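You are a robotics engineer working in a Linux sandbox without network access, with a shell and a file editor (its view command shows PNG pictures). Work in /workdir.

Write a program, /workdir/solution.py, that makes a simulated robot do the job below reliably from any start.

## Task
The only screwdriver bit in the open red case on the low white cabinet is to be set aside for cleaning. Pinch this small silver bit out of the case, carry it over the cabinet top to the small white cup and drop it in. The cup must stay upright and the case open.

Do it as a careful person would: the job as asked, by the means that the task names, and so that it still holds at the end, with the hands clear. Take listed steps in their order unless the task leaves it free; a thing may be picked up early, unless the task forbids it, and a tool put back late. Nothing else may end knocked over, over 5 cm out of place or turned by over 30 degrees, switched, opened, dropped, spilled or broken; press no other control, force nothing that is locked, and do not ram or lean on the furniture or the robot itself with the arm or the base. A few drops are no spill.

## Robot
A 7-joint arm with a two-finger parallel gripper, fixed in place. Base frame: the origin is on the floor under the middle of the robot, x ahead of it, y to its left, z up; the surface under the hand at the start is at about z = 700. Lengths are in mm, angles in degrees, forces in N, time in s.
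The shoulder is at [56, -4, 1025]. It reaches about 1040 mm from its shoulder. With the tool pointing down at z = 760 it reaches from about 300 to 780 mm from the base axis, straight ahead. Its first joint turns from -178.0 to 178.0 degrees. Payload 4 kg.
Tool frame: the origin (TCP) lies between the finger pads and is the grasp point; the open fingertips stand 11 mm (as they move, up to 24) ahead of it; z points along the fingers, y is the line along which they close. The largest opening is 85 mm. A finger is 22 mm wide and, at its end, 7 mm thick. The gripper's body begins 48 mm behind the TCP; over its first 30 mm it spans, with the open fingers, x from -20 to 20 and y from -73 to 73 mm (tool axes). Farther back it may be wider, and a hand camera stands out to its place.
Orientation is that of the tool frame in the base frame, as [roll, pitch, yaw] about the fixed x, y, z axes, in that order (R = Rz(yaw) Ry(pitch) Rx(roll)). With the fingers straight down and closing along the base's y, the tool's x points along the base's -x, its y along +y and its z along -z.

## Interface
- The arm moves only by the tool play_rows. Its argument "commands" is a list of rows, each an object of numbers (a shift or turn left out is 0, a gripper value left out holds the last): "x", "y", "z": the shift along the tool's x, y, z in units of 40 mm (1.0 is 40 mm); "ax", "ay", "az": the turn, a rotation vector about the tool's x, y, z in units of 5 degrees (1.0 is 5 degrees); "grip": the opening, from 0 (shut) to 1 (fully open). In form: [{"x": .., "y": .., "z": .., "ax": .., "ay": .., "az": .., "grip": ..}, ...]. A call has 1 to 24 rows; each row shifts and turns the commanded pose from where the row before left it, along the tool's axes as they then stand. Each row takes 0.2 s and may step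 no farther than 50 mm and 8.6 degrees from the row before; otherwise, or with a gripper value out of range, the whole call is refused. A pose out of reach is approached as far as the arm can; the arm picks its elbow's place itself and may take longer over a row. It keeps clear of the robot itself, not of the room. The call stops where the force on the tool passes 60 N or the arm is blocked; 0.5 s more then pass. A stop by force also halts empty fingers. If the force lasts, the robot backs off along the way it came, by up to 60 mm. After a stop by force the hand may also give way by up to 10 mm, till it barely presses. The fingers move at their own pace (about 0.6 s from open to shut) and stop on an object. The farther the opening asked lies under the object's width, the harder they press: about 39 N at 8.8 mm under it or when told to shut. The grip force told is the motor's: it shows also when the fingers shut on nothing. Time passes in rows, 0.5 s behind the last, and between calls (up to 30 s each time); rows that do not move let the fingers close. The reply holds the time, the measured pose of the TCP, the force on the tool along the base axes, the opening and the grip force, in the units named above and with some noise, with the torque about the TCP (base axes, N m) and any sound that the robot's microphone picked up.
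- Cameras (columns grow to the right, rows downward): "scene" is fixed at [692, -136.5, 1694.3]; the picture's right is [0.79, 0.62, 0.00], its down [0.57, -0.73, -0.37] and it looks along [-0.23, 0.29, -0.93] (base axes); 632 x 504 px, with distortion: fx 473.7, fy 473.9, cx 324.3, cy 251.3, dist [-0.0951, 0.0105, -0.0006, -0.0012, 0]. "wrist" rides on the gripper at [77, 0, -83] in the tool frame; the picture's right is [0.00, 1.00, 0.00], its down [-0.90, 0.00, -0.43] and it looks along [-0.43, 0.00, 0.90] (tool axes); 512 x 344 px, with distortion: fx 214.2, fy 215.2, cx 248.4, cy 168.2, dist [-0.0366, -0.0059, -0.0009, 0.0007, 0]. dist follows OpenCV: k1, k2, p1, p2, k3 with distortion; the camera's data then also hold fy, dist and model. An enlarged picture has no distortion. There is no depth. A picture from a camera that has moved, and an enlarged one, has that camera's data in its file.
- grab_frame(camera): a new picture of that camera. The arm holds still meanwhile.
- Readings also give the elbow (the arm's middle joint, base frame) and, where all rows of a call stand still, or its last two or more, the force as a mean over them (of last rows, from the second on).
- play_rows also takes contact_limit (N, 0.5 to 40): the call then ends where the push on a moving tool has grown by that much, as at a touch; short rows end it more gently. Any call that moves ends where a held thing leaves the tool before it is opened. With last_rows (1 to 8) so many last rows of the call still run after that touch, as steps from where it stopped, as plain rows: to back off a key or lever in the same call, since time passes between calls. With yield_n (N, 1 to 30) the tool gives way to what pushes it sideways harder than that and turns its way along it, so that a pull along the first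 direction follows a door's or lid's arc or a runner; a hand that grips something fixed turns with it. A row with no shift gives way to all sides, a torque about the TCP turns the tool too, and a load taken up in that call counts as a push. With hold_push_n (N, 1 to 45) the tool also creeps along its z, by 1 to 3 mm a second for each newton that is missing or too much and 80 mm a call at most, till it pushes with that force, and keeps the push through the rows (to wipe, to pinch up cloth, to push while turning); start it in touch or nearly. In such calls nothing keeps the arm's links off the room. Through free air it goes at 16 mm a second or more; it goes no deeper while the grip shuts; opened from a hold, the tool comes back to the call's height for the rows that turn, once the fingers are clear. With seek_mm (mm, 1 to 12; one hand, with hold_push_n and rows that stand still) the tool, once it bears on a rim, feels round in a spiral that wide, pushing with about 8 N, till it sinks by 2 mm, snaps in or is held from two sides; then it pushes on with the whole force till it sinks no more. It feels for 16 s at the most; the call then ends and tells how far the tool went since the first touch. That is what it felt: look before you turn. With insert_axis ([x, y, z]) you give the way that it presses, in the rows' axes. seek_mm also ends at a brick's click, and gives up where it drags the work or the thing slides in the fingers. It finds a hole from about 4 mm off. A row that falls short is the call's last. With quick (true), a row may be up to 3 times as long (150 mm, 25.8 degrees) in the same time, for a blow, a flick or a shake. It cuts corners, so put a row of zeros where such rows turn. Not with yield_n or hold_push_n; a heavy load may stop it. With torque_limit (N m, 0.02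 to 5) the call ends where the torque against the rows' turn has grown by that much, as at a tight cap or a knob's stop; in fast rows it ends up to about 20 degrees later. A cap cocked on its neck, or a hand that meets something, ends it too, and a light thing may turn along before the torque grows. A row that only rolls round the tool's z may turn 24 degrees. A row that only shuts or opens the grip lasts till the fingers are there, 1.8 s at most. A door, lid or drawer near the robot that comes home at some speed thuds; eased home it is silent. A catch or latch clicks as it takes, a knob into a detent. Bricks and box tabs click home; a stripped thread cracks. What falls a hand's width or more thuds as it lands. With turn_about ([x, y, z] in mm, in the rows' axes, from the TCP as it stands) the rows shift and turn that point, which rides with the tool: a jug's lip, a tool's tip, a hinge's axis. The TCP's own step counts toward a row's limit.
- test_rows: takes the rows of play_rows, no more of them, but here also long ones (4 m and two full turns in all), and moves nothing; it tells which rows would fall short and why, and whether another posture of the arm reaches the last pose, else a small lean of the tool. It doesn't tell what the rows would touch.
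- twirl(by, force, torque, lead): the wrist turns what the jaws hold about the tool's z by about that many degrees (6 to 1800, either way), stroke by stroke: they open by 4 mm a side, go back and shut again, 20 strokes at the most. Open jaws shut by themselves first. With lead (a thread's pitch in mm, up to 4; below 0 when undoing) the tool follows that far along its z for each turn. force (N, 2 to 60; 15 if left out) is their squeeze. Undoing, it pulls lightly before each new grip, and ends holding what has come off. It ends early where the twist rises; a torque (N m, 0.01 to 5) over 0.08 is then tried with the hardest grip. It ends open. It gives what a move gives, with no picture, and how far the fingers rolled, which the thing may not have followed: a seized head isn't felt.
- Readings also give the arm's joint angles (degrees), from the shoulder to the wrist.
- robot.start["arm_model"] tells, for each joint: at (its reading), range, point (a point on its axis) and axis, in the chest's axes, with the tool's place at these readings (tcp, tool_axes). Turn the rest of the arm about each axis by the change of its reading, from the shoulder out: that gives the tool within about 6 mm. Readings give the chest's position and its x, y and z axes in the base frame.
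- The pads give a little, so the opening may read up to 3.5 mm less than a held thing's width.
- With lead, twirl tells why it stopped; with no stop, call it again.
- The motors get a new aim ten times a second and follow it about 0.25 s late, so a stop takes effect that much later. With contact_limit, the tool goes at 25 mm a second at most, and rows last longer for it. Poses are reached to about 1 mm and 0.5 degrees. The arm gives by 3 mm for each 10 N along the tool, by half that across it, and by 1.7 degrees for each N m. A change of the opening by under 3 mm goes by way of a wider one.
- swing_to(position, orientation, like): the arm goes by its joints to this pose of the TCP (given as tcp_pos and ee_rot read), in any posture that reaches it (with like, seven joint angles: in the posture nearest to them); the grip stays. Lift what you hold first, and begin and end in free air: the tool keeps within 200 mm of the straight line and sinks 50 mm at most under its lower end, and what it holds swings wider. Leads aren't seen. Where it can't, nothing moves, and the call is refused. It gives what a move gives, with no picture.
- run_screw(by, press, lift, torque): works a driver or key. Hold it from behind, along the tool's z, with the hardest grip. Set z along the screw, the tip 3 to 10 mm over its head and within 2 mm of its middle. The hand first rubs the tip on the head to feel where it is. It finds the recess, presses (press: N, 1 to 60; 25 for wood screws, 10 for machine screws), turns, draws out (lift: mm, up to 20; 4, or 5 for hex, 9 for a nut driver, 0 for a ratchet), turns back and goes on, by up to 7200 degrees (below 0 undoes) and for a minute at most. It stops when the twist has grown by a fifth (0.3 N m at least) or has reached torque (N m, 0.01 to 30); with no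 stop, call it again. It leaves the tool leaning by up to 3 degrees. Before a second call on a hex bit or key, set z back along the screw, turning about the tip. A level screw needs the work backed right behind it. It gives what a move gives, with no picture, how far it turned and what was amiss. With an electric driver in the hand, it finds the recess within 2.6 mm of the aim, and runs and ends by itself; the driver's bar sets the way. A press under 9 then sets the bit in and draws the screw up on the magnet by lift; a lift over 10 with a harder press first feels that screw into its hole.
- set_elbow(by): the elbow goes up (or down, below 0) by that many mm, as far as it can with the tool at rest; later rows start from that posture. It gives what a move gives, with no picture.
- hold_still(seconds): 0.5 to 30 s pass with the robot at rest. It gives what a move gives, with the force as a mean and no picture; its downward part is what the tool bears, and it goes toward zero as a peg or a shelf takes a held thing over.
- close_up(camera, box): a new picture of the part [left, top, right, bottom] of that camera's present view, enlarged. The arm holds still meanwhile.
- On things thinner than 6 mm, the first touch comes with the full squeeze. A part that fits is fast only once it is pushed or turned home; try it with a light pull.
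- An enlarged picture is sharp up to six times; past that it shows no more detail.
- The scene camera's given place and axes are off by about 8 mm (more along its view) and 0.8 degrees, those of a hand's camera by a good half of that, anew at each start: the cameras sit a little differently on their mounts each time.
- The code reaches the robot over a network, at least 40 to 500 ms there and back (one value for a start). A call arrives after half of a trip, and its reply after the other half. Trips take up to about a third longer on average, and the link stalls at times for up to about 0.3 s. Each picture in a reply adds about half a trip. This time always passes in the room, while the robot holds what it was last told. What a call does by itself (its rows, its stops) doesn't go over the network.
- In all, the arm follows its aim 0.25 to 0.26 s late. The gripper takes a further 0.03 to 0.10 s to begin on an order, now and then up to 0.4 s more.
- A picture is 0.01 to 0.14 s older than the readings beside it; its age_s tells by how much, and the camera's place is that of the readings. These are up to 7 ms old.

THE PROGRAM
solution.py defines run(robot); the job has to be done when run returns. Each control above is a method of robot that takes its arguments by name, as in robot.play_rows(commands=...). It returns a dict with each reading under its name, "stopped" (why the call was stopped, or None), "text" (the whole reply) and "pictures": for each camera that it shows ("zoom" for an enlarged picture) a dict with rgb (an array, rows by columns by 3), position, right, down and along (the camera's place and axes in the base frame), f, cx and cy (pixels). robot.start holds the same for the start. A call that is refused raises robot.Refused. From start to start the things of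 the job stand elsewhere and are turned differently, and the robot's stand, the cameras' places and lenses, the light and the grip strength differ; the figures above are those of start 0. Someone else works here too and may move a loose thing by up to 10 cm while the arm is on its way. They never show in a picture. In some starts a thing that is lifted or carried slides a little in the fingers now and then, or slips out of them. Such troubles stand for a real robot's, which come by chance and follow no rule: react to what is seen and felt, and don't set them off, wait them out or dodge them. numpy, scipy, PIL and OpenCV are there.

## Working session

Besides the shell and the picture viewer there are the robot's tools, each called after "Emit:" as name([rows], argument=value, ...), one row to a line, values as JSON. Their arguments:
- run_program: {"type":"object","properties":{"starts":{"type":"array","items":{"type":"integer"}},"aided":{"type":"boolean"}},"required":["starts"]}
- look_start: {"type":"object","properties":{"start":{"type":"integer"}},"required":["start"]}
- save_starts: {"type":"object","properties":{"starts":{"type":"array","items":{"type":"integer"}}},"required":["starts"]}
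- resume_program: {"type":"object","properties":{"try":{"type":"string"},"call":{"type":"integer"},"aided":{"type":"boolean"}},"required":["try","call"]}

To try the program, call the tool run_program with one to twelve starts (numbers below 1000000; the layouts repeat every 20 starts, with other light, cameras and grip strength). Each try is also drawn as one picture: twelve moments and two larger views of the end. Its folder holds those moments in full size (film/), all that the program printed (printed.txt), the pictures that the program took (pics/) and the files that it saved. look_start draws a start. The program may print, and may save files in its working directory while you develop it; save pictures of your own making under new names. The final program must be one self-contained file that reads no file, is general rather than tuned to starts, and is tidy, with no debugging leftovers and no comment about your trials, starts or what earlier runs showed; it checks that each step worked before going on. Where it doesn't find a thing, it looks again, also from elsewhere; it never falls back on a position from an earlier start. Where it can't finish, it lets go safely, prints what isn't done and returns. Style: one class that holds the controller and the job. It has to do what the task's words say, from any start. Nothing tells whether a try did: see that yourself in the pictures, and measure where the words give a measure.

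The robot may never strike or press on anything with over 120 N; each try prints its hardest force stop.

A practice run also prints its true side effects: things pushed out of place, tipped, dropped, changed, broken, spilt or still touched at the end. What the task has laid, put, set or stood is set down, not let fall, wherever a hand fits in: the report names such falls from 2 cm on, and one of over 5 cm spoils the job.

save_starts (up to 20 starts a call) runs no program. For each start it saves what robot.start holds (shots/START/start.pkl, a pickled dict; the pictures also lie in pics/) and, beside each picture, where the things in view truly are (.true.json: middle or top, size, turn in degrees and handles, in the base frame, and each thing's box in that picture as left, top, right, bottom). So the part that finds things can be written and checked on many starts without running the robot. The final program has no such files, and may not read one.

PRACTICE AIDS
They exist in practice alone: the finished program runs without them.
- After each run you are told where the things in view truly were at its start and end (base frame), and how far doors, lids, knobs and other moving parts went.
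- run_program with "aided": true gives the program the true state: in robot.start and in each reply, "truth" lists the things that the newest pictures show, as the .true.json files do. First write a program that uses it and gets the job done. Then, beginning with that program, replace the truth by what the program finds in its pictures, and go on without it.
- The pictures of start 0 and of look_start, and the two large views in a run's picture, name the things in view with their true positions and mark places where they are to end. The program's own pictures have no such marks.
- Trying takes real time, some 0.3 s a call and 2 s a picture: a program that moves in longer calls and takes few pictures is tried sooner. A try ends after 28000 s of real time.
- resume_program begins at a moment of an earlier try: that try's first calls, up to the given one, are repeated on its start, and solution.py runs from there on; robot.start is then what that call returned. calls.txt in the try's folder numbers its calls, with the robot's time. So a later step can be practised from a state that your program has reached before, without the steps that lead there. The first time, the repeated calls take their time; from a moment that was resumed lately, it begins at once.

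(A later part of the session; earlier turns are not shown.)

View /workdir/v/a.png

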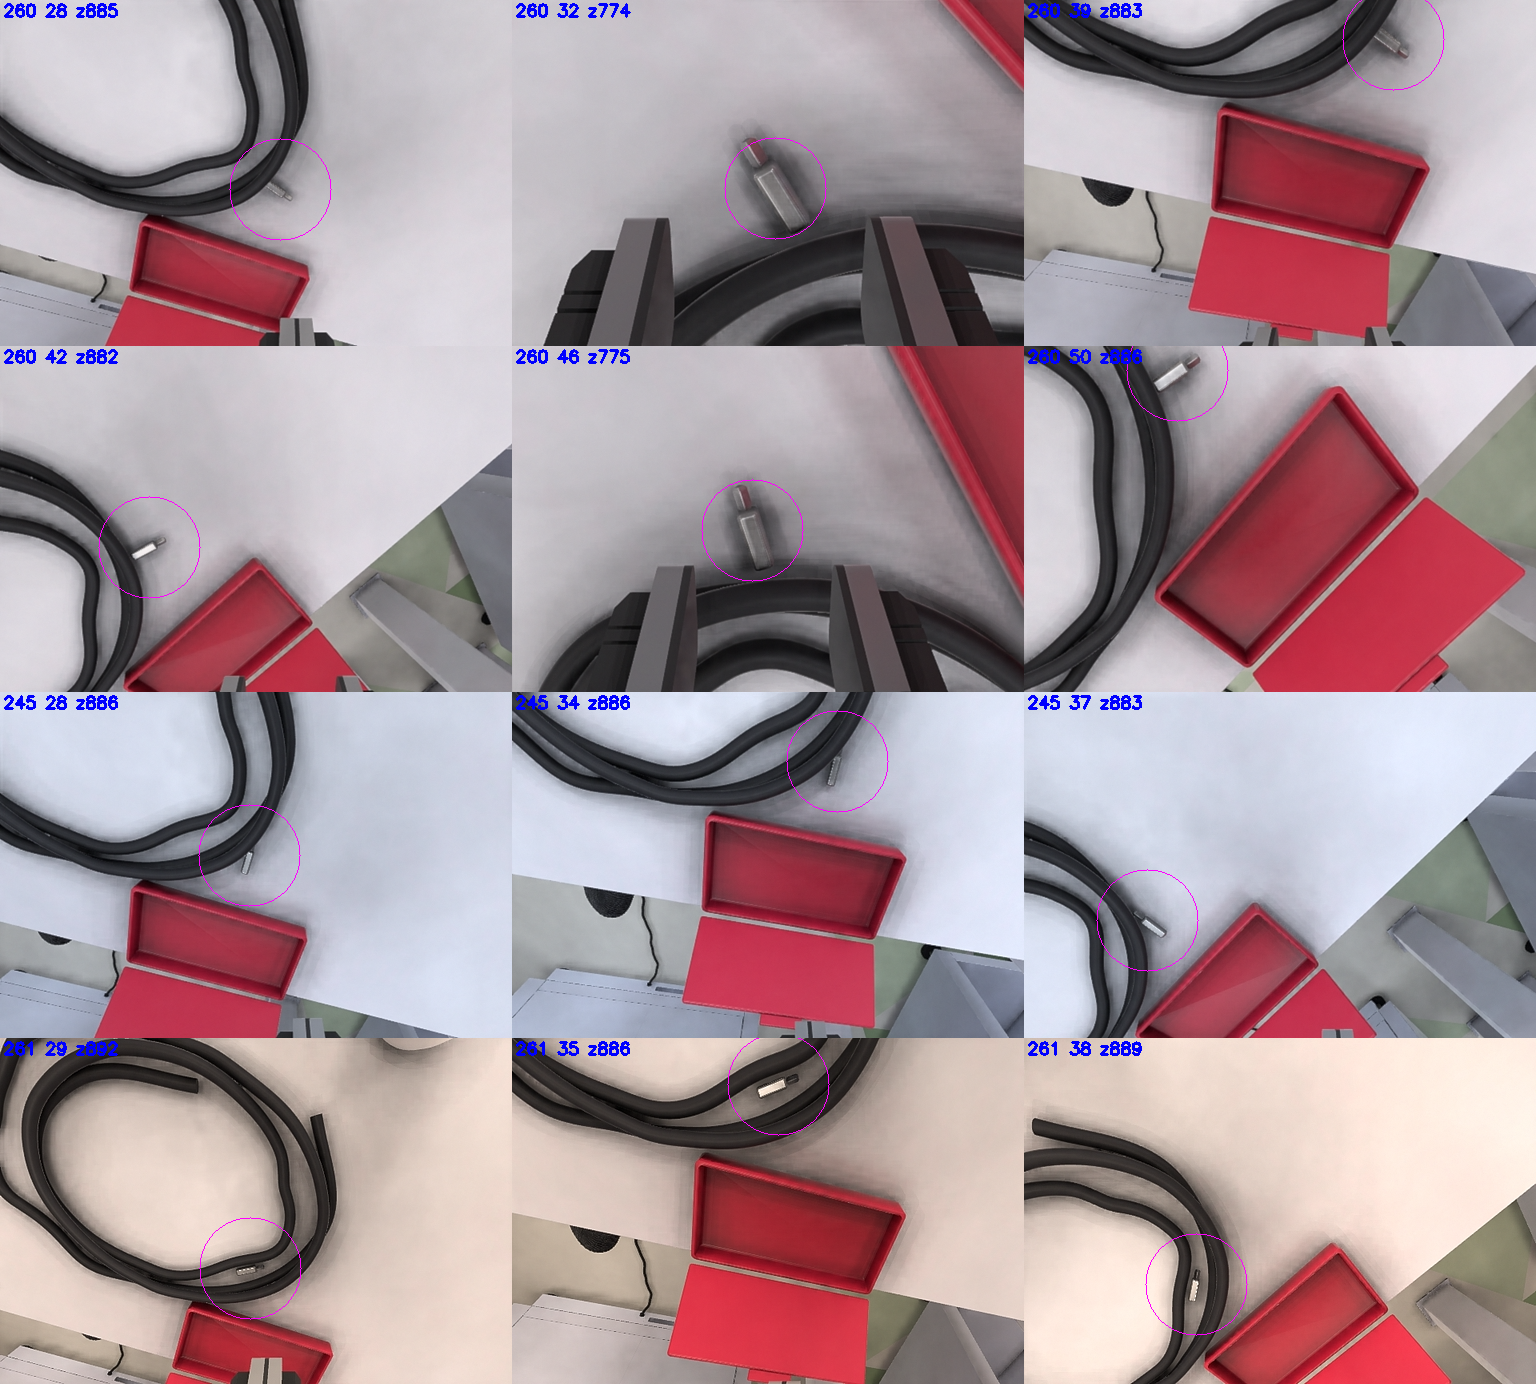

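```bash
cd /workdir && wc -l core.py && cat core.py
```

```text
834 core.py
"""Pinch the screwdriver bit out of the open red case and drop it into the white cup.

Lengths are in mm and angles in degrees, in the base frame unless said otherwise.
A case is (x, y, heading of its hinge side) and a cup is the middle of its rim.
The tool's turn is a yaw and a lean, a level rotation vector that tilts the downward tool.
"""
from itertools import product

import cv2
import numpy as np
from scipy.ndimage import binary_fill_holes, map_coordinates, percentile_filter
from scipy.spatial.transform import Rotation

UP = np.array([0.0, 0.0, 1.0])

# The things of the job.
TOP = 700.0
RIM, CUP_RADIUS, CUP_FLOOR = TOP + 78.0, 35.5, TOP + 8.0
CASE_LENGTH, CASE_WIDTH, CASE_HEIGHT, CASE_WALL, CASE_FLOOR = 140.0, 70.0, 20.0, 3.0, TOP + 4.0
LID_WIDTH, LID_OPEN = 71.0, 120.0
BIT_LENGTH, BIT_WIDTH = 25.0, 6.3

# The hand, in the tool frame. Each pad shows the hand camera a light grey strip.
FULL_OPENING, PINCH_OPENING, RELEASE_SLACK = 85.0, 20.0, 8.0
PAD_HALF = 11.0
STRIP_INNER, STRIP_OUTER, STRIP_START, STRIP_END = 1.6, 6.6, 2.3, 36.3
HAND_PROFILE = np.array([  # distance behind the fingertips, half width, thickness behind a pad
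    [0, 11, 7], [8, 11, 7], [10, 11, 12], [34, 14, 14], [44, 18, 27], [72, 22, 63], [110, 48, 63]])
CAMERA_PLACE, CAMERA_RADIUS = np.array([77.0, 0.0, -88.0]), 30.0

# How the arm works. A wrist turn is the tool's yaw, counted from the arm's bearing.
SHOULDER, HAND_LENGTH, EASY_REACH = np.array([60.0, 0.0, 1025.0]), 310.0, 712.0
WRIST_TURNS, WRIST_LIMIT = (150.0, 90.0, 30.0), 165.0
LOOKOUTS = ((0, 520), (40, 520), (-40, 520), (20, 400), (20, 660), (-20, 400), (-20, 660))  # bearing, distance
SEARCH_VIEWS = (  # wrist turn, offset from the place that is searched
    (150.0, (0, 0, 0)), (90.0, (90, 0, 0)), (30.0, (0, -90, 0)), (90.0, (-90, 0, 0)), (150.0, (0, 90, 0)))
CARRY_HEIGHT, LOOK_HEIGHT, SURVEY_HEIGHT = RIM + 65.0, TOP + 190.0, TOP + 330.0
HOVER = 52.0  # how far before a pinch the hand stops for a last look
NEARBY = 130.0  # how far from its expected place a thing is looked for
TOUCH_FORCE = 2.0
ATTEMPTS = 5

# The level square ahead of the robot in which things are sought and the top is mapped.
MAP_CENTRE, MAP_HALF, MAP_STEP = np.array([580.0, 0.0, TOP]), 600.0, 2.0


# ---------------------------------------------------------------- geometry

def heading(degrees):
    return np.array([np.cos(np.radians(degrees)), np.sin(np.radians(degrees)), 0.0])


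def wrapped(degrees):
    return (degrees + 180) % 360 - 180


def at_height(point, z):
    return np.array([point[0], point[1], z], float)


def apart(a, b):
    return float(np.hypot(a[0] - b[0], a[1] - b[1]))


def tool_axes(yaw, lean):
    upright = np.column_stack([heading(yaw), heading(yaw - 90), -UP])
    return Rotation.from_rotvec(lean, degrees=True).as_matrix() @ upright


def bearing(place):
    return float(np.degrees(np.arctan2(place[1] - SHOULDER[1], place[0] - SHOULDER[0])))


def within_reach(place):
    return 300 < apart(place, SHOULDER) < 900


def reach_lean(target, distance, yaw):
    """The least outward lean, with level fingertips, at which the arm can point at the target."""
    outward = heading(bearing(target))
    way = outward - 0.9 * heading(yaw + 90) * (outward @ heading(yaw + 90))
    for degrees in range(40):
        lean = degrees * np.cross(way, UP) / np.linalg.norm(way)
        wrist = target - (distance + HAND_LENGTH) * tool_axes(yaw, lean)[:, 2]
        if np.linalg.norm(wrist - SHOULDER) < EASY_REACH:
            break
    return lean


def pointing_pose(target, distance, yaw):
    """The pose whose fingers point at the target from this distance: (tcp, yaw, lean)."""
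    lean = reach_lean(target, distance, yaw)
    return target - distance * tool_axes(yaw, lean)[:, 2], yaw, lean


def viewing_pose(place, height, turn):
    """A pose at about this height from which the hand camera sees the place, clear of the fingers."""
    yaw = bearing(place) + turn
    return pointing_pose(at_height(place, TOP + 40) - 30 * heading(yaw), height - TOP - 40, yaw)


def tool_frame(reading):
    return np.array(reading["tcp_pos"], float), Rotation.from_euler("xyz", reading["ee_rot"], degrees=True).as_matrix()


def box_corners(middle, halves):
    return middle + np.array(list(product((-1, 1), repeat=3))) * halves


def level_grid(centre, half, step):
    offsets = np.arange(-half, half + step / 2, step)
    x, y = np.meshgrid(centre[0] + offsets, centre[1] + offsets)
    return np.dstack([x, y, np.full_like(x, centre[2])])


def tip_ahead(opening):
    """How far the fingertips stand ahead of the TCP."""
    return float(np.interp(opening, [0, 20, 40, 60, 85], [24.0, 23.8, 22.0, 18.5, 10.7]))


def hand_clearance(points, opening):
    """The least gap between the hand and points that are given in the tool frame."""
    behind = tip_ahead(opening) - points[:, 2]
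    half_x, half_y = (np.interp(behind, HAND_PROFILE[:, 0], HAND_PROFILE[:, k]) for k in (1, 2))
    gap = np.maximum(abs(points[:, 0]) - half_x, abs(points[:, 1]) - half_y - opening / 2)
    camera_gap = np.linalg.norm(points - CAMERA_PLACE, axis=1) - CAMERA_RADIUS
    return min(np.maximum(gap, -behind).min(initial=99.0), camera_gap.min(initial=99.0))


def finger_bodies(tcp, axes, opening):
    """The two fingers as convex pieces, a little oversize."""
    bodies = []
    for side in (-1, 1):
        levels = [list(product((-half - 1, half + 1), side * (opening / 2 + np.array([-1.5, thick + 2])),
                               [tip_ahead(opening) + 1.5 - behind])) for behind, half, thick in HAND_PROFILE]
        bodies += [tcp + np.array(a + b) @ axes.T for a, b in zip(levels, levels[1:])]
    return bodies


def case_points(case, local):
    """Base places of points given along the case, toward its hinge and up from the top."""
    axes = np.array([heading(case[2] + 90), heading(case[2]), UP])
    return at_height(case, TOP) + np.asarray(local, float) @ axes


def in_tray(case, places):
    offsets = places - at_height(case, 0)
    return ((abs(offsets @ heading(case[2])) < CASE_WIDTH / 2 - 1)
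            & (abs(offsets @ heading(case[2] + 90)) < CASE_LENGTH / 2 - 1))


def tray_corners(case, inset, heights):
    x, y = CASE_LENGTH / 2 - inset, CASE_WIDTH / 2 - inset
    return case_points(case, list(product((-x, x), (-y, y), heights)))


def lid_points(case, count):
    out, rise, _ = heading(180 - LID_OPEN)
    grid = product(np.linspace(-CASE_LENGTH / 2, CASE_LENGTH / 2, count), np.linspace(2, LID_WIDTH, count))
    return case_points(case, [[x, CASE_WIDTH / 2 + 1.5 + w * out, CASE_HEIGHT + 1 + w * rise] for x, w in grid])


def wall_points(case):
    points = []
    for inset, z in product((0, CASE_WALL), (CASE_HEIGHT / 2, CASE_HEIGHT)):
        x, y = CASE_LENGTH / 2 - inset, CASE_WIDTH / 2 - inset
        points += product(np.linspace(-x, x, 36), (-y, y), [z])
        points += product((-x, x), np.linspace(-y, y, 18), [z])
    return case_points(case, points)


def cup_points(cup):
    rings = [(CUP_RADIUS - 7, TOP + 15), (CUP_RADIUS - 3, TOP + 35), (CUP_RADIUS, TOP + 57), (CUP_RADIUS, RIM)]
    return np.array([at_height(cup, z) + r * heading(a) for r, z in rings for a in range(0, 360, 10)])


# ---------------------------------------------------------------- pictures

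def camera_axes(pic):
    return np.array([pic["right"], pic["down"], pic["along"]], float)


def project(pic, points):
    local = (np.asarray(points, float) - pic["position"]) @ camera_axes(pic).T
    depth = np.maximum(local[..., 2], 1.0)
    x, y = local[..., 0] / depth, local[..., 1] / depth
    k1, k2, p1, p2, k3 = pic.get("dist", np.zeros(5))
    r2 = np.minimum(x * x + y * y, 3.5)
    gain, in_lens = 1 + r2 * (k1 + r2 * (k2 + r2 * k3)), r2 < 3.5
    u = x * gain + in_lens * (2 * p1 * x * y + p2 * (r2 + 2 * x * x))
    v = y * gain + in_lens * (2 * p2 * x * y + p1 * (r2 + 2 * y * y))
    return np.stack([pic["cx"] + pic["f"] * u, pic["cy"] + pic.get("fy", pic["f"]) * v], -1)


def pixel_on_plane(pic, pixel, z):
    lens = np.array([[pic["f"], 0, pic["cx"]], [0, pic.get("fy", pic["f"]), pic["cy"]], [0, 0, 1]])
    flat = cv2.undistortPoints(np.array([[pixel]], float), lens, np.array(pic.get("dist", np.zeros(5)), float))
    ray = np.append(flat, 1) @ camera_axes(pic)
    return pic["position"] + ray * (z - pic["position"][2]) / min(ray[2], -1e-3)


def silhouette(pic, bodies):
    """The part of the picture that these convex bodies cover, from 0 to 1."""
    drawn = np.zeros(pic["rgb"].shape[:2], np.uint8)
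    for corners in bodies:
        outline = (np.clip(project(pic, corners), -2000, 2000) * 16).astype(np.int32)
        cv2.fillConvexPoly(drawn, cv2.convexHull(outline), 255, cv2.LINE_AA, 4)
    return drawn.astype(np.float32) / 255


def plane_view(pic, centre, half, step, hidden=()):
    """The picture laid flat on a level square: its colours, what is in view, each cell's place."""
    places = level_grid(centre, half, step)
    pixels = np.clip(project(pic, places), -9, 9999).astype(np.float32)
    colours = cv2.remap(pic["rgb"].astype(np.float32), pixels, None, cv2.INTER_LINEAR,
                        borderMode=cv2.BORDER_REPLICATE)
    uncovered = 1 - silhouette(pic, [*pic.get("hand", ()), *hidden])
    return colours, cv2.remap(uncovered, pixels, None, cv2.INTER_LINEAR) > 0.99, places


def blur(image, sigma):
    return cv2.GaussianBlur(image, (0, 0), sigma)


def grown(mask, radius):
    return cv2.distanceTransform((~mask).astype(np.uint8), cv2.DIST_L2, 5) <= radius


def redness(colours):
    colours = colours.astype(np.float32)
    return (colours[..., 0] - colours[..., 1]) / (colours[..., 0] + 12)


def log_light(colours):
    return np.log(colours.mean(2, dtype=np.float32) + 10)


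def peaks(score, radius, count):
    score = score.copy()
    for _ in range(count):
        row, column = np.unravel_index(np.argmax(score), score.shape)
        yield row, column
        cv2.circle(score, (int(column), int(row)), int(radius), -9.0, -1)


def clutter(colours, seen, step):
    """Where dark things of some size lie on the white top."""
    light = colours.max(2)
    white = np.percentile(light[seen], 80) if seen.any() else 0.0
    dark = seen & (light < 0.48 * white) & (redness(colours) < 0.3)
    _, labels, stats, _ = cv2.connectedComponentsWithStats(dark.astype(np.uint8))
    dark &= stats[labels, cv2.CC_STAT_AREA] * step ** 2 > 2 * BIT_LENGTH * BIT_WIDTH
    return dark


# ---------------------------------------------------------------- finding things

def bare_top(pic, seed):
    """The cells of the map that show the plain, bright surface which overlaps the seed most."""
    colours, seen, places = plane_view(pic, MAP_CENTRE, MAP_HALF, MAP_STEP)
    seen &= np.linalg.norm(places - at_height(pic["position"], TOP), axis=2) < 380
    if not (seed & seen).any():
        return seed & seen
    light = blur(np.log(colours + 10), 1.2)
    even = np.hypot(*np.gradient(light, axis=(0, 1))).max(2) < 0.012
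    bright = light.mean(2) > np.percentile(light[seed & seen], 80) - 0.45
    _, labels = cv2.connectedComponents((~grown(~(seen & even & bright), 1.5)).astype(np.uint8), connectivity=4)
    overlaps = np.bincount(labels[seed], minlength=2)
    return (labels == 1 + overlaps[1:].argmax()) & overlaps[1:].any()


def fit_camera_shift(shots):
    """How far the hand camera sits off its given place, from the pads' strips: (score, shift)."""
    edges = []
    for pic, tcp, axes, opening in shots:
        near, far = tip_ahead(opening) - STRIP_START, tip_ahead(opening) - STRIP_END
        rows = []
        for side in (-1, 1):
            inner, outer = side * (opening / 2 + STRIP_INNER), side * (opening / 2 + STRIP_OUTER)
            rows += [(PAD_HALF, inner, z, 0, side, 0) for z in np.linspace(far + 2, near - 2, 8)]
            rows += [(PAD_HALF, outer, z, 0, -side, 0) for z in np.linspace(far + 3, near - 12, 6)]
            rows += [(PAD_HALF, y, far, 0, 0, 1.5) for y in np.linspace(inner + side, outer - side, 5)]
        rows = np.array(rows)
        edges.append((pic, blur(log_light(pic["rgb"]), 1.0), tcp + rows[:, :3] @ axes.T, rows[:, 3:] @ axes.T))

    def rises(shifts, probe):
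        found = []
        for pic, light, points, inward in edges:
            moved = points - (shifts @ camera_axes(pic))[:, None]
            inside, outside = (map_coordinates(light, project(pic, moved + k * inward).T[::-1], order=1).T
                               for k in (probe, -probe))
            found.append(inside - outside)
        return np.hstack(found)

    cube = np.array(list(product(range(-16, 17), repeat=3)), float)
    rough = np.clip(rises(cube, 1.0) / 0.4, -1, 1).mean(1)
    fine = cube[np.argmax(rough)] + cube * 0.15
    return rough.max(), fine[np.argmax(np.clip(rises(fine, 0.3), -0.8, 0.8).mean(1))]


def climb(score, start, steps):
    """Improves a few numbers one by one, in ever smaller steps: (best score, numbers)."""
    best, moves = score(start), np.vstack([np.eye(len(start)), -np.eye(len(start))])
    for step in steps:
        before = None
        while best != before:
            before = best
            for move in moves * step:
                value = score(start + move)
                if value > best:
                    best, start = value, start + move
    return best, start


def ranked(fits, least):
    return [thing for score, thing in sorted(fits, key=lambda fit: -fit[0]) if score > least]


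def find_cases(pic, centre, radius):
    """Open cases near the centre whose outline covers a red patch of the picture, best first."""
    red = binary_fill_holes((redness(blur(pic["rgb"], 0.7)) > 0.42) & (pic["rgb"][..., 0] > 45))
    _, labels, stats, centres = cv2.connectedComponentsWithStats(grown(red, 3).astype(np.uint8))
    in_view = 1 - silhouette(pic, pic.get("hand", ()))
    fits = []
    for label in 1 + np.argsort(-stats[1:, cv2.CC_STAT_AREA])[:4]:
        middle = pixel_on_plane(pic, centres[label], TOP + CASE_HEIGHT)
        if stats[label, cv2.CC_STAT_AREA] < 400 or apart(middle, centre) > radius + CASE_WIDTH:
            continue
        patch = (red & (labels == label)) * in_view

        def overlap(case):
            drawn = silhouette(pic, [tray_corners(case, 0, (1, CASE_HEIGHT)), lid_points(case, 2)]) * in_view
            common = float(np.vdot(drawn, patch))
            return common / (drawn.sum() + patch.sum() - common + 1)

        rough = [climb(overlap, at_height(middle - 25 * heading(a), a), (8, 4)) for a in range(0, 360, 45)]
        fits.append(climb(overlap, max(rough, key=lambda fit: fit[0])[1], (2, 1, 0.5)))
    return ranked(fits, 0.7)


def fit_rim(pic, guess):
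    """The rim nearest to the guess, a round edge that is darker inside: (score, middle)."""
    step = 0.5
    colours, seen, places = plane_view(pic, at_height(guess, RIM), CUP_RADIUS + 30, step)
    sigma = max(0.7, 0.7 * np.linalg.norm(at_height(guess, RIM) - pic["position"]) / pic["f"]) / step
    gy, gx = np.gradient(blur(log_light(colours), sigma) * sigma)
< truncated lines 349-542 >
...nt yaw and lean."""
        tcp, axes = tool_frame(self.reading)
        pivot = np.cross(axes[:, 2], UP)
        lean = np.degrees(np.arccos(np.clip(-axes[2, 2], -1, 1))) * pivot / max(np.linalg.norm(pivot), 1e-9)
        x, y, _ = Rotation.from_rotvec(-lean, degrees=True).apply(axes[:, 0])
        return bearing(tcp) + wrapped(np.degrees(np.arctan2(y, x)) - bearing(tcp)), lean

    def move(self, tcp, yaw, lean, step=30.0, **limits):
        """Goes straight to a pose and tells whether nothing stopped the arm."""
        start, goal = np.hstack([self.tcp, *self.posture()]), np.hstack([tcp, yaw, lean])
        count = 1 + int(max(np.linalg.norm((goal - start)[:3]) / step, np.linalg.norm((goal - start)[3:]) / 7))
        path = [(pose[:3], tool_axes(pose[3], pose[4:])) for pose in np.linspace(start, goal, count + 1)]
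        rows = []
        for (place, axes), (next_place, next_axes) in zip(path, path[1:]):
            shift = (next_place - place) @ axes / 40
            turn = Rotation.from_matrix(axes.T @ next_axes).as_rotvec(degrees=True) / 5
            rows.append(dict(zip(("x", "y", "z", "ax", "ay", "az"), map(float, (*shift, *turn)))))
        for first in range(0, count, 24):
            self.reading = self.robot.play_rows(commands=rows[first:first + 24], **limits)
            if self.reading["stopped"]:
                return False
        return True

    def feel(self, tcp, yaw, lean, step=5.0):
        """Goes gently to a pose and tells whether it got there without a touch."""
        return self.move(tcp, yaw, lean, step, contact_limit=TOUCH_FORCE)

    def rise(self, height=CARRY_HEIGHT):
        """Draws the fingers back along their own line and tells whether they got that high."""
        tcp, axes = tool_frame(self.reading)
        if tcp[2] < height - 10:
            self.move(tcp + axes[:, 2] * (height - tcp[2]) / axes[2, 2], *self.posture(), step=20.0)
        return self.tcp[2] > height - 10

    def travel(self, tcp, yaw, lean):
        """Goes above all that stands on the top, then gently down to a low pose; tells whether it got there."""
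        axis = tool_axes(yaw, lean)[:, 2]
        descent = max((tcp[2] - CARRY_HEIGHT) / axis[2], 0)
        arrived = self.rise() and self.move(tcp - descent * axis, yaw, lean)
        return arrived and (descent < 10 or self.feel(tcp, yaw, lean))

    def touch_down(self, tcp, yaw, lean):
        """Lowers the fingertips onto the surface and tells whether they met it at this pose."""
        axis = tool_axes(yaw, lean)[:, 2]
        touched = not (self.feel(tcp - 28 * axis, yaw, lean) and self.feel(tcp - 3 * axis, yaw, lean, 4.0)
                       and self.feel(tcp + 6 * axis, yaw, lean, 1.0))
        log('touch', self.tcp - tcp, touched)
        return touched and self.tcp[2] < tcp[2] + 3.5

    def grip(self, opening):
        self.reading = self.robot.play_rows(commands=[{"grip": float(opening / FULL_OPENING)}])

    # The cameras.

    def look(self, area=None):
        """A picture of the hand camera; an enlarged one of the area, if its corners are given."""
        tcp, axes = tool_frame(self.reading)
        if area is None:
            pic = self.robot.grab_frame(camera="wrist")["pictures"]["wrist"]
        else:
            first_tcp, first_axes = tool_frame(self.robot.start)
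            first = self.robot.start["pictures"]["wrist"]
            pixels = project(first, first_tcp + (area - tcp) @ axes @ first_axes.T)
            size = np.array(first["rgb"].shape[1::-1])
            box = np.hstack([np.clip(pixels.min(0), 0, size - 40), np.clip(pixels.max(0), 40, size)])
            pic = self.robot.close_up(camera="wrist", box=box.astype(int).tolist())["pictures"]["zoom"]
        return dict(pic, position=pic["position"] + self.camera_shift @ camera_axes(pic),
                    hand=finger_bodies(tcp, axes, self.reading["grip_width"]))

    def calibrate(self):
        """Finds how the hand camera sits on its mount and tells whether that worked."""
        shots = []
        for opening in (FULL_OPENING, PINCH_OPENING):
            self.grip(opening)
            tcp, axes = tool_frame(self.reading)
            pads = box_corners((PAD_HALF, 0, tip_ahead(opening) - 18), (10, opening / 2 + 20, 28))
            shots.append((self.look(tcp + pads @ axes.T), tcp, axes, self.reading["grip_width"]))
        score, shift = fit_camera_shift(shots)
        log('calib', score, shift)
        if score > 0.6:
            self.camera_shift += shift
        return score > 0.6

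    # Finding things.

    def confirm(self, find, place, height, turn):
        """Looks down at a place, then from higher up and another side; gives the thing near it, or None."""
        for lift, swivel in ((0, 0), (80, -50)):
            self.travel(*viewing_pose(place, height + lift, turn + swivel))
            found = find(self.look(), place, NEARBY)
            log('confirm', find.__name__, place, found)
            if found:
                return found[0]
        return None

    def guesses(self, find, known):
        """Places where a thing may be: the known ones, then what both cameras show from high lookouts."""
        yield from known
        for angle, distance in LOOKOUTS:
            place = SHOULDER + distance * heading(angle)
            self.travel(*viewing_pose(place, SURVEY_HEIGHT, WRIST_TURNS[0]))
            seen = find(self.look(), place, 300)
            yield from seen + find_in_scene(find, self.robot.grab_frame(camera="scene"))

    def seek(self, name, find, known, height, turn=WRIST_TURNS[0]):
        """The first guess that a look from close above confirms."""
        tried = []
        for guess in self.guesses(find, known):
            if within_reach(guess) and all(apart(guess, other) > 50 for other in tried):
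                tried.append(guess)
                found = self.confirm(find, guess, height, turn)
                if found is not None:
                    return found
        raise RuntimeError(f"the {name} was not found")

    def seek_cup(self, known):
        self.cup = self.seek("upright cup", find_cups, known, LOOK_HEIGHT + 30)

    def survey(self):
        """Maps the bare top between the case and the cup."""
        middle = at_height((self.case + self.cup) / 2, TOP)
        self.travel(*viewing_pose(middle, SURVEY_HEIGHT, WRIST_TURNS[0]))
        self.bare |= bare_top(self.look(), np.linalg.norm(self.map - middle, axis=2) < 200)

    def over_top(self, place):
        """Whether the place lies within the outline of all that is known to be on the top."""
        known = np.vstack([self.map[self.bare], cup_points(self.cup), tray_corners(self.case, 0, [0])])
        outline = cv2.convexHull(known[:, :2].astype(np.float32))
        return cv2.pointPolygonTest(outline, tuple(place[:2]), False) > 0

    def bits_around(self, centre, half):
        """The bits that an enlarged picture shows in the case and on the top."""
        pic = self.look(box_corners(at_height(centre, TOP + 5), (half, half, 0)))
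        hidden = [cup_points(self.cup), tray_corners(self.case, 0, (0, CASE_HEIGHT)), lid_points(self.case, 2)]
        bits = bits_in_case(pic, centre, half, self.case) + bits_on_top(pic, centre, half, hidden)
        log('bits', bits, [self.over_top(bit[0]) for bit in bits])
        return [bit for bit in bits if self.over_top(bit[0]) and within_reach(bit[0])]

    def search_top(self, place, turn):
        """Looks down at a place, notes the bare top and the clutter there, and gives the bits around it."""
        self.travel(*viewing_pose(place, LOOK_HEIGHT, turn))
        pic = self.look()
        self.bare |= bare_top(pic, self.bare)
        colours, seen, places = plane_view(pic, at_height(place, TOP + 8), NEARBY + 30, MAP_STEP)
        self.clutter = places[clutter(colours, seen, MAP_STEP)] + 5 * UP
        return self.bits_around(place, NEARBY)

    def search_case(self, turn):
        """Finds the case anew and gives the bits in it."""
        expected, self.case = self.case, self.seek("open case", find_cases, [self.case], LOOK_HEIGHT, turn)
        if apart(self.case, expected) > 40 or self.tcp[2] > LOOK_HEIGHT + 30:
            self.travel(*viewing_pose(self.case, LOOK_HEIGHT, turn))
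        bits = bits_in_case(self.look(tray_corners(self.case, -10, (0, CASE_HEIGHT))), self.case, 85, self.case)
        log('bits in case', bits)
        return bits

    def sightings(self):
        """What looks like the bit, from one view after another: where it left the fingers, in the case, beside it."""
        for turn, offset in SEARCH_VIEWS:
            if self.left_at is not None:
                yield from self.search_top(self.left_at + offset, turn)
            yield from self.search_case(turn)[:1] or self.search_top(self.case + offset, turn)

    def rim_near(self, least, within):
        """Follows the rim from close by and tells whether the cup still stands under the hand."""
        score, cup = fit_rim(self.look(), self.cup)
        log('rim', score, cup)
        if score < least or apart(cup, self.cup) > within:
            return False
        self.cup = cup
        return True

    def bit_is_in_cup(self):
        """Looks straight down into the cup, from several sides if need be."""
        for turn in WRIST_TURNS:
            yaw = bearing(self.cup) + turn
            self.travel(*pointing_pose(at_height(self.cup, CARRY_HEIGHT + 10) - 55 * heading(yaw), 0, yaw))
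            if not self.rim_near(0.6, 20):
                self.seek_cup([self.cup])
            elif bit_in_cup(self.look(box_corners(self.cup - 55 * UP, (40, 40, 15))), self.cup):
                return True
        return False

    # The steps of the job.

    def swing_to_lookout(self, angle, distance):
        """Swings the arm, elbow up, to a lookout and tells whether it got there."""
        tcp, yaw, lean = viewing_pose(SHOULDER + distance * heading(angle), SURVEY_HEIGHT, WRIST_TURNS[0])
        angles = Rotation.from_matrix(tool_axes(yaw, lean)).as_euler("xyz", degrees=True)
        try:
            self.reading = self.robot.swing_to(position=tcp.tolist(), orientation=angles.tolist(),
                                               like=[angle, 50, 0, 45, 0, 80, WRIST_TURNS[0]])
        except self.robot.Refused:
            return False
        return not self.reading["stopped"]

    def begin(self):
        """Brings the arm over the top, measures the hand camera and finds the cup and the case."""
        cups, cases = (find_in_scene(find, self.robot.start) for find in (find_cups, find_cases))
        log('scene', cups, cases)
        if not any(self.swing_to_lookout(*lookout) and self.calibrate() for lookout in LOOKOUTS[:3]):
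            raise RuntimeError("the hand camera could not be set up over the top")
        self.seek_cup(cups)
        self.case = cases[0] if cases else self.seek("open case", find_cases, [], LOOK_HEIGHT)
        self.survey()

    def pinch(self, middle, direction):
        """Closes in on the bit, pinches and lifts it, and tells whether it was in the fingers."""
        floor = CASE_FLOOR if in_tray(self.case, middle) else TOP
        obstacles = np.vstack([wall_points(self.case), lid_points(self.case, 20), cup_points(self.cup), self.clutter])
        tips, yaw, opening, gap, hidden = plan_pinch(middle, direction, floor, obstacles, self.posture()[0])
        tcp, yaw, lean = pointing_pose(tips, tip_ahead(opening), yaw)
        log('plan', gap, hidden, tips, yaw, opening, lean)
        self.grip(opening)
        if not self.travel(tcp - HOVER * tool_axes(yaw, lean)[:, 2], yaw, lean):
            return False
        shifts = [place - middle for place, _ in self.bits_around(middle, 42) if apart(place, middle) < 6]
        if not shifts:
            log('again no shift', middle)
            return False
        if not self.touch_down(tcp + shifts[0], yaw, lean):
            log('again touch', self.tcp)
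            return False
        self.taken_from = self.tcp, yaw, lean
        self.grip(0)
        log('shut', self.reading["grip_width"], self.reading["grasp_force"])
        if all(abs(self.reading["grip_width"] - size) > 2 for size in (BIT_WIDTH, BIT_LENGTH)):
            log('again width', self.reading["grip_width"])
            self.grip(opening)
            return False
        self.rise()
        return True

    def carry_into_cup(self):
        """Carries the bit over the top and tells whether it hangs in the cup's mouth."""
        depth = depth_in_cup(self.reading["grip_width"] + RELEASE_SLACK)
        waypoint = at_height(plan_waypoint(self.bare, self.map, self.tcp, self.cup), CARRY_HEIGHT)
        log('waypoint', waypoint)
        if self.holding:
            self.travel(*pointing_pose(waypoint, 0, bearing(waypoint) + WRIST_TURNS[0]))
        for _ in range(4):
            _, yaw, lean = pointing_pose(self.cup, -depth, bearing(self.cup) + WRIST_TURNS[0])
            axis = tool_axes(yaw, lean)[:, 2]
            if (self.holding and self.travel(self.cup - 70 * axis, yaw, lean) and self.rim_near(0.55, 20)
                    and self.feel(self.cup - 40 * axis, yaw, lean) and self.rim_near(0.55, 8)
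                    and self.feel(self.cup + depth * axis, yaw, lean) and self.rim_near(0.35, 8)):
                return self.holding
            if not self.holding:
                return False
            cup = self.confirm(find_cups, self.cup, LOOK_HEIGHT + 30, WRIST_TURNS[0])
            if cup is None:
                return False
            self.cup = cup
        return False

    def release(self):
        self.grip(self.reading["grip_width"] + RELEASE_SLACK)

    def put_back(self):
        """Sets the bit down where it was taken from."""
        tcp, yaw, lean = self.taken_from
        if self.travel(tcp - HOVER * tool_axes(yaw, lean)[:, 2], yaw, lean):
            self.touch_down(tcp, yaw, lean)
        self.release()

    def do_job(self):
        self.begin()
        for _ in range(ATTEMPTS):
            if not any(self.pinch(*bit) for bit in self.sightings()):
                raise RuntimeError("no bit was found that the fingers could reach")
            if self.carry_into_cup():
                self.release()
            elif self.holding:
                self.put_back()
            self.left_at = self.tcp
            if apart(self.left_at, self.cup) < 2 * CUP_RADIUS and self.bit_is_in_cup():
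                return
            log('again carry', self.left_at)
            self.seek_cup([self.cup])
        raise RuntimeError(f"{ATTEMPTS} attempts failed")

    def run(self):
        try:
            self.do_job()
            print("Done: the bit lies in the cup.")
        except (RuntimeError, self.robot.Refused) as trouble:
            print(f"Not done: the bit is not known to be in the cup ({trouble}).")
        if self.holding:
            self.put_back()
        self.rise(LOOK_HEIGHT + 30)
        self.grip(FULL_OPENING)


def run(robot):
    BitToCup(robot).run()
```

```bash
cd /workdir && cat strip.py ed.py tail.py h_slip.py rec.py; ls runs
```

```text
import re
s=open('core.py').read()
s=s.replace("; log('  bar', best[row, column], bars[-1])","")
s=''.join(l for l in s.splitlines(True) if not l.lstrip().startswith('log('))
def swap(a,b):
    global s
    assert s.count(a)==1,a
    s=s.replace(a,b)
swap('opening, gap, hidden)','opening)')
swap('opening, gap, hidden = plan','opening = plan')
swap('''        bits = bits_in_case(self.look(tray_corners(self.case, -10, (0, CASE_HEIGHT))), self.case, 85, self.case)
        return bits
''','''        return bits_in_case(self.look(tray_corners(self.case, -10, (0, CASE_HEIGHT))), self.case, 85, self.case)
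''')
swap('''    fits = [fit for fit in fits if rim_is_pale(pic, fit[1])]
    return ranked(fits, 0.55)
''','''    return ranked([fit for fit in fits if rim_is_pale(pic, fit[1])], 0.55)
''')
assert 'log(' not in s.replace('np.log(','')
open('final.py','w').write(s)
s=open('core.py').read()
def swap(old,new):
    global s
    assert s.count(old)==1,(s.count(old),old)
    s=s.replace(old,new)
def between(a,b,new):
    global s
    i=s.index(a); j=s.index(b,i) if b else len(s)
    s=s[:i]+new+s[j:]
def save():
    open('core.py','w').write(s); open('solution.py','w').write(s+open('tail.py').read())


# ==== dev tail
import pickle, time
np.set_printoptions(precision=1, suppress=True, linewidth=200)
def _f(v):
    if isinstance(v,(float,np.floating)): return '%.2f'%v
    if isinstance(v,(list,tuple)): return '('+' '.join(map(_f,v))+')'
    return str(v)
_LOG=[]
def log(*a):
    _LOG.append(' '.join(map(_f,a)))
class _Proxy:
    def __init__(s,r): s.r=r; s.start=r.start; s.Refused=r.Refused; s.calls=[('start',{},r.start)]
    def __getattr__(s,n):
        def f(**k):
            o=getattr(s.r,n)(**k); s.calls.append((n,k,o))
            if o.get('stopped') and not ('contact_limit' in k and 'touch' in str(o['stopped']).lower()): log('  STOP',len(s.calls)-1,o['stopped'],np.array(o.get('tcp_pos')),o.get('grip_width'))
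            if 'heard' in o.get('text',''): log('  HEARD',len(s.calls)-1,[l for l in o['text'].split('\n') if 'heard' in l])
            return o
        return f
def run(robot):
    p=_Proxy(robot); job=BitToCup(p)
    try: job.run()
    finally:
        pickle.dump(p.calls,open('calls.pkl','wb')); open('log.txt','w').write('\n'.join(_LOG)+'\n')
        print('calls',len(p.calls),'clock',job.reading['clock'],[l for l in _LOG if l.startswith(('again','  HEARD'))])

_look=BitToCup.look; _T={}
def look(self,area=None):
    p=_look(self,area)
    for t in self.robot.calls[-1][2].get('truth',[]):
        n=t['name']; c=np.array(t['centre'])
        if n in _T and np.linalg.norm(c-_T[n])>4 and not (n=='driver bit' and self.holding):
            log('TRUTH',n,c,t.get('yaw'),t.get('tilt'))
            if n!='driver bit': print('MOVED',n,_T[n],c,self.tcp)
        _T[n]=c
    return p
BitToCup.look=look
def run(robot):
    p=_Proxy(robot); job=BitToCup(p)
    rng=np.random.default_rng(int(abs(robot.start['tcp_pos'][0]*10)))
    slips=list(SLIPS(rng))
    play=p.play_rows; state=dict(gone=0.0)
    def play_rows(commands,**k):
        if not job.holding: state['gone']=0.0
        elif slips and 'x' in commands[0]:
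            for i,r in enumerate(commands):
                state['gone']+=40*np.linalg.norm([r['x'],r['y'],r['z']])
                total=115+apart(job.taken_from[0],job.cup)+140
                if state['gone']>(slips[0]*total if slips[0]<=1 else slips[0]):
                    slips.pop(0)
                    rows=commands[:i]+[dict(r,grip=16/85)]+commands[i+1:i+2]
                    play(commands=rows[:24]); o=play(commands=[{'grip':0}])
                    print('SLIP at',np.array(o['tcp_pos'])); log('SLIP',np.array(o['tcp_pos']))
                    return dict(o,stopped='slip')
        return play(commands=commands,**k)
    p.play_rows=play_rows
    try: job.run()
    finally:
        pickle.dump(p.calls,open('calls.pkl','wb')); open('log.txt','w').write('\n'.join(_LOG)+'\n')
        print('calls',len(p.calls),'clock',job.reading['clock'],[l for l in _LOG if l.startswith(('again','TRUTH driver'))])
from solution import *
import pickle, glob, re, os
from ml import mont
def calls(d):
    """list of (name, args, pic with hand + corrected position, reading)"""
    C=pickle.load(open(d+'/calls.pkl','rb')); out=[]; rd=C[0][2]
    L=open(d+'/log.txt').read(); m=re.search(r'calib \S+ \[(.*?)\]',L); shift=np.array(m.group(1).split(),float)
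    for i,(n,k,o) in enumerate(C):
        if 'tcp_pos' in o: rd=o
        for cam,p in o.get('pictures',{}).items():
            if cam!='scene':
                p=dict(p,position=p['position']+shift@camera_axes(p),hand=finger_bodies(*tool_frame(rd),rd['grip_width']))
            out.append(dict(i=i,cam=cam,pic=p,rd=rd,k=k))
    return out
def true_cup(n):
    import json
    T={t['name']:t for t in json.load(open(f'shots/{n%20}/pics/000_scene.true.json'))['things']}
    return at_height(T['small white cup']['centre'],RIM)
def runs(pat):
    return {int(re.search(r'start(\d+)',d).group(1)):d for d in sorted(glob.glob(pat))}
002_start0
003_start1
003_start10
003_start11
003_start12
003_start2
003_start3
003_start4
003_start5
003_start6
003_start7
003_start8
003_start9
004_start13
004_start14
004_start15
004_start16
004_start17
004_start18
004_start19
004_start20
004_start21
004_start22
004_start23
004_start24
005_start11
005_start12
005_start14
005_start18
005_start20
005_start3
005_start5
005_start7
006_start100
006_start105
006_start111
006_start116
007_start120
007_start121
007_start122
007_start123
007_start124
007_start125
007_start126
007_start127
007_start128
007_start129
007_start130
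007_start131
008_start132
008_start133
008_start134
008_start135
008_start136
008_start137
008_start138
008_start139
008_start140
008_start141
008_start142
008_start143
009_start144
009_start145
009_start146
009_start147
009_start148
009_start149
009_start150
009_start151
009_start152
009_start153
009_start154
009_start155
010_start1017
010_start10186
010_start11207
010_start12228
010_start2038
010_start3059
010_start4060
010_start5081
010_start6102
010_start7123
010_start8144
010_start9165
011_start144
011_start148
011_start150
011_start152
011_start154
011_start156
011_start157
011_start158
011_start159
011_start160
011_start161
011_start165
012_start170
012_start171
012_start172
012_start173
012_start174
012_start175
012_start176
012_start177
012_start178
012_start179
012_start180
012_start181
013_start182
013_start183
013_start184
013_start185
013_start186
013_start187
013_start188
013_start189
013_start190
013_start191
013_start193
013_start195
014_start185
014_start200
014_start201
014_start204
014_start212
014_start213
014_start215
014_start216
014_start217
014_start219
015_start224
015_start227
015_start235
015_start236
015_start237
015_start238
016_start224
016_start237
016_start238
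016_start240
016_start241
016_start245
016_start251
016_start255
016_start256
016_start258
016_start260
016_start261
```

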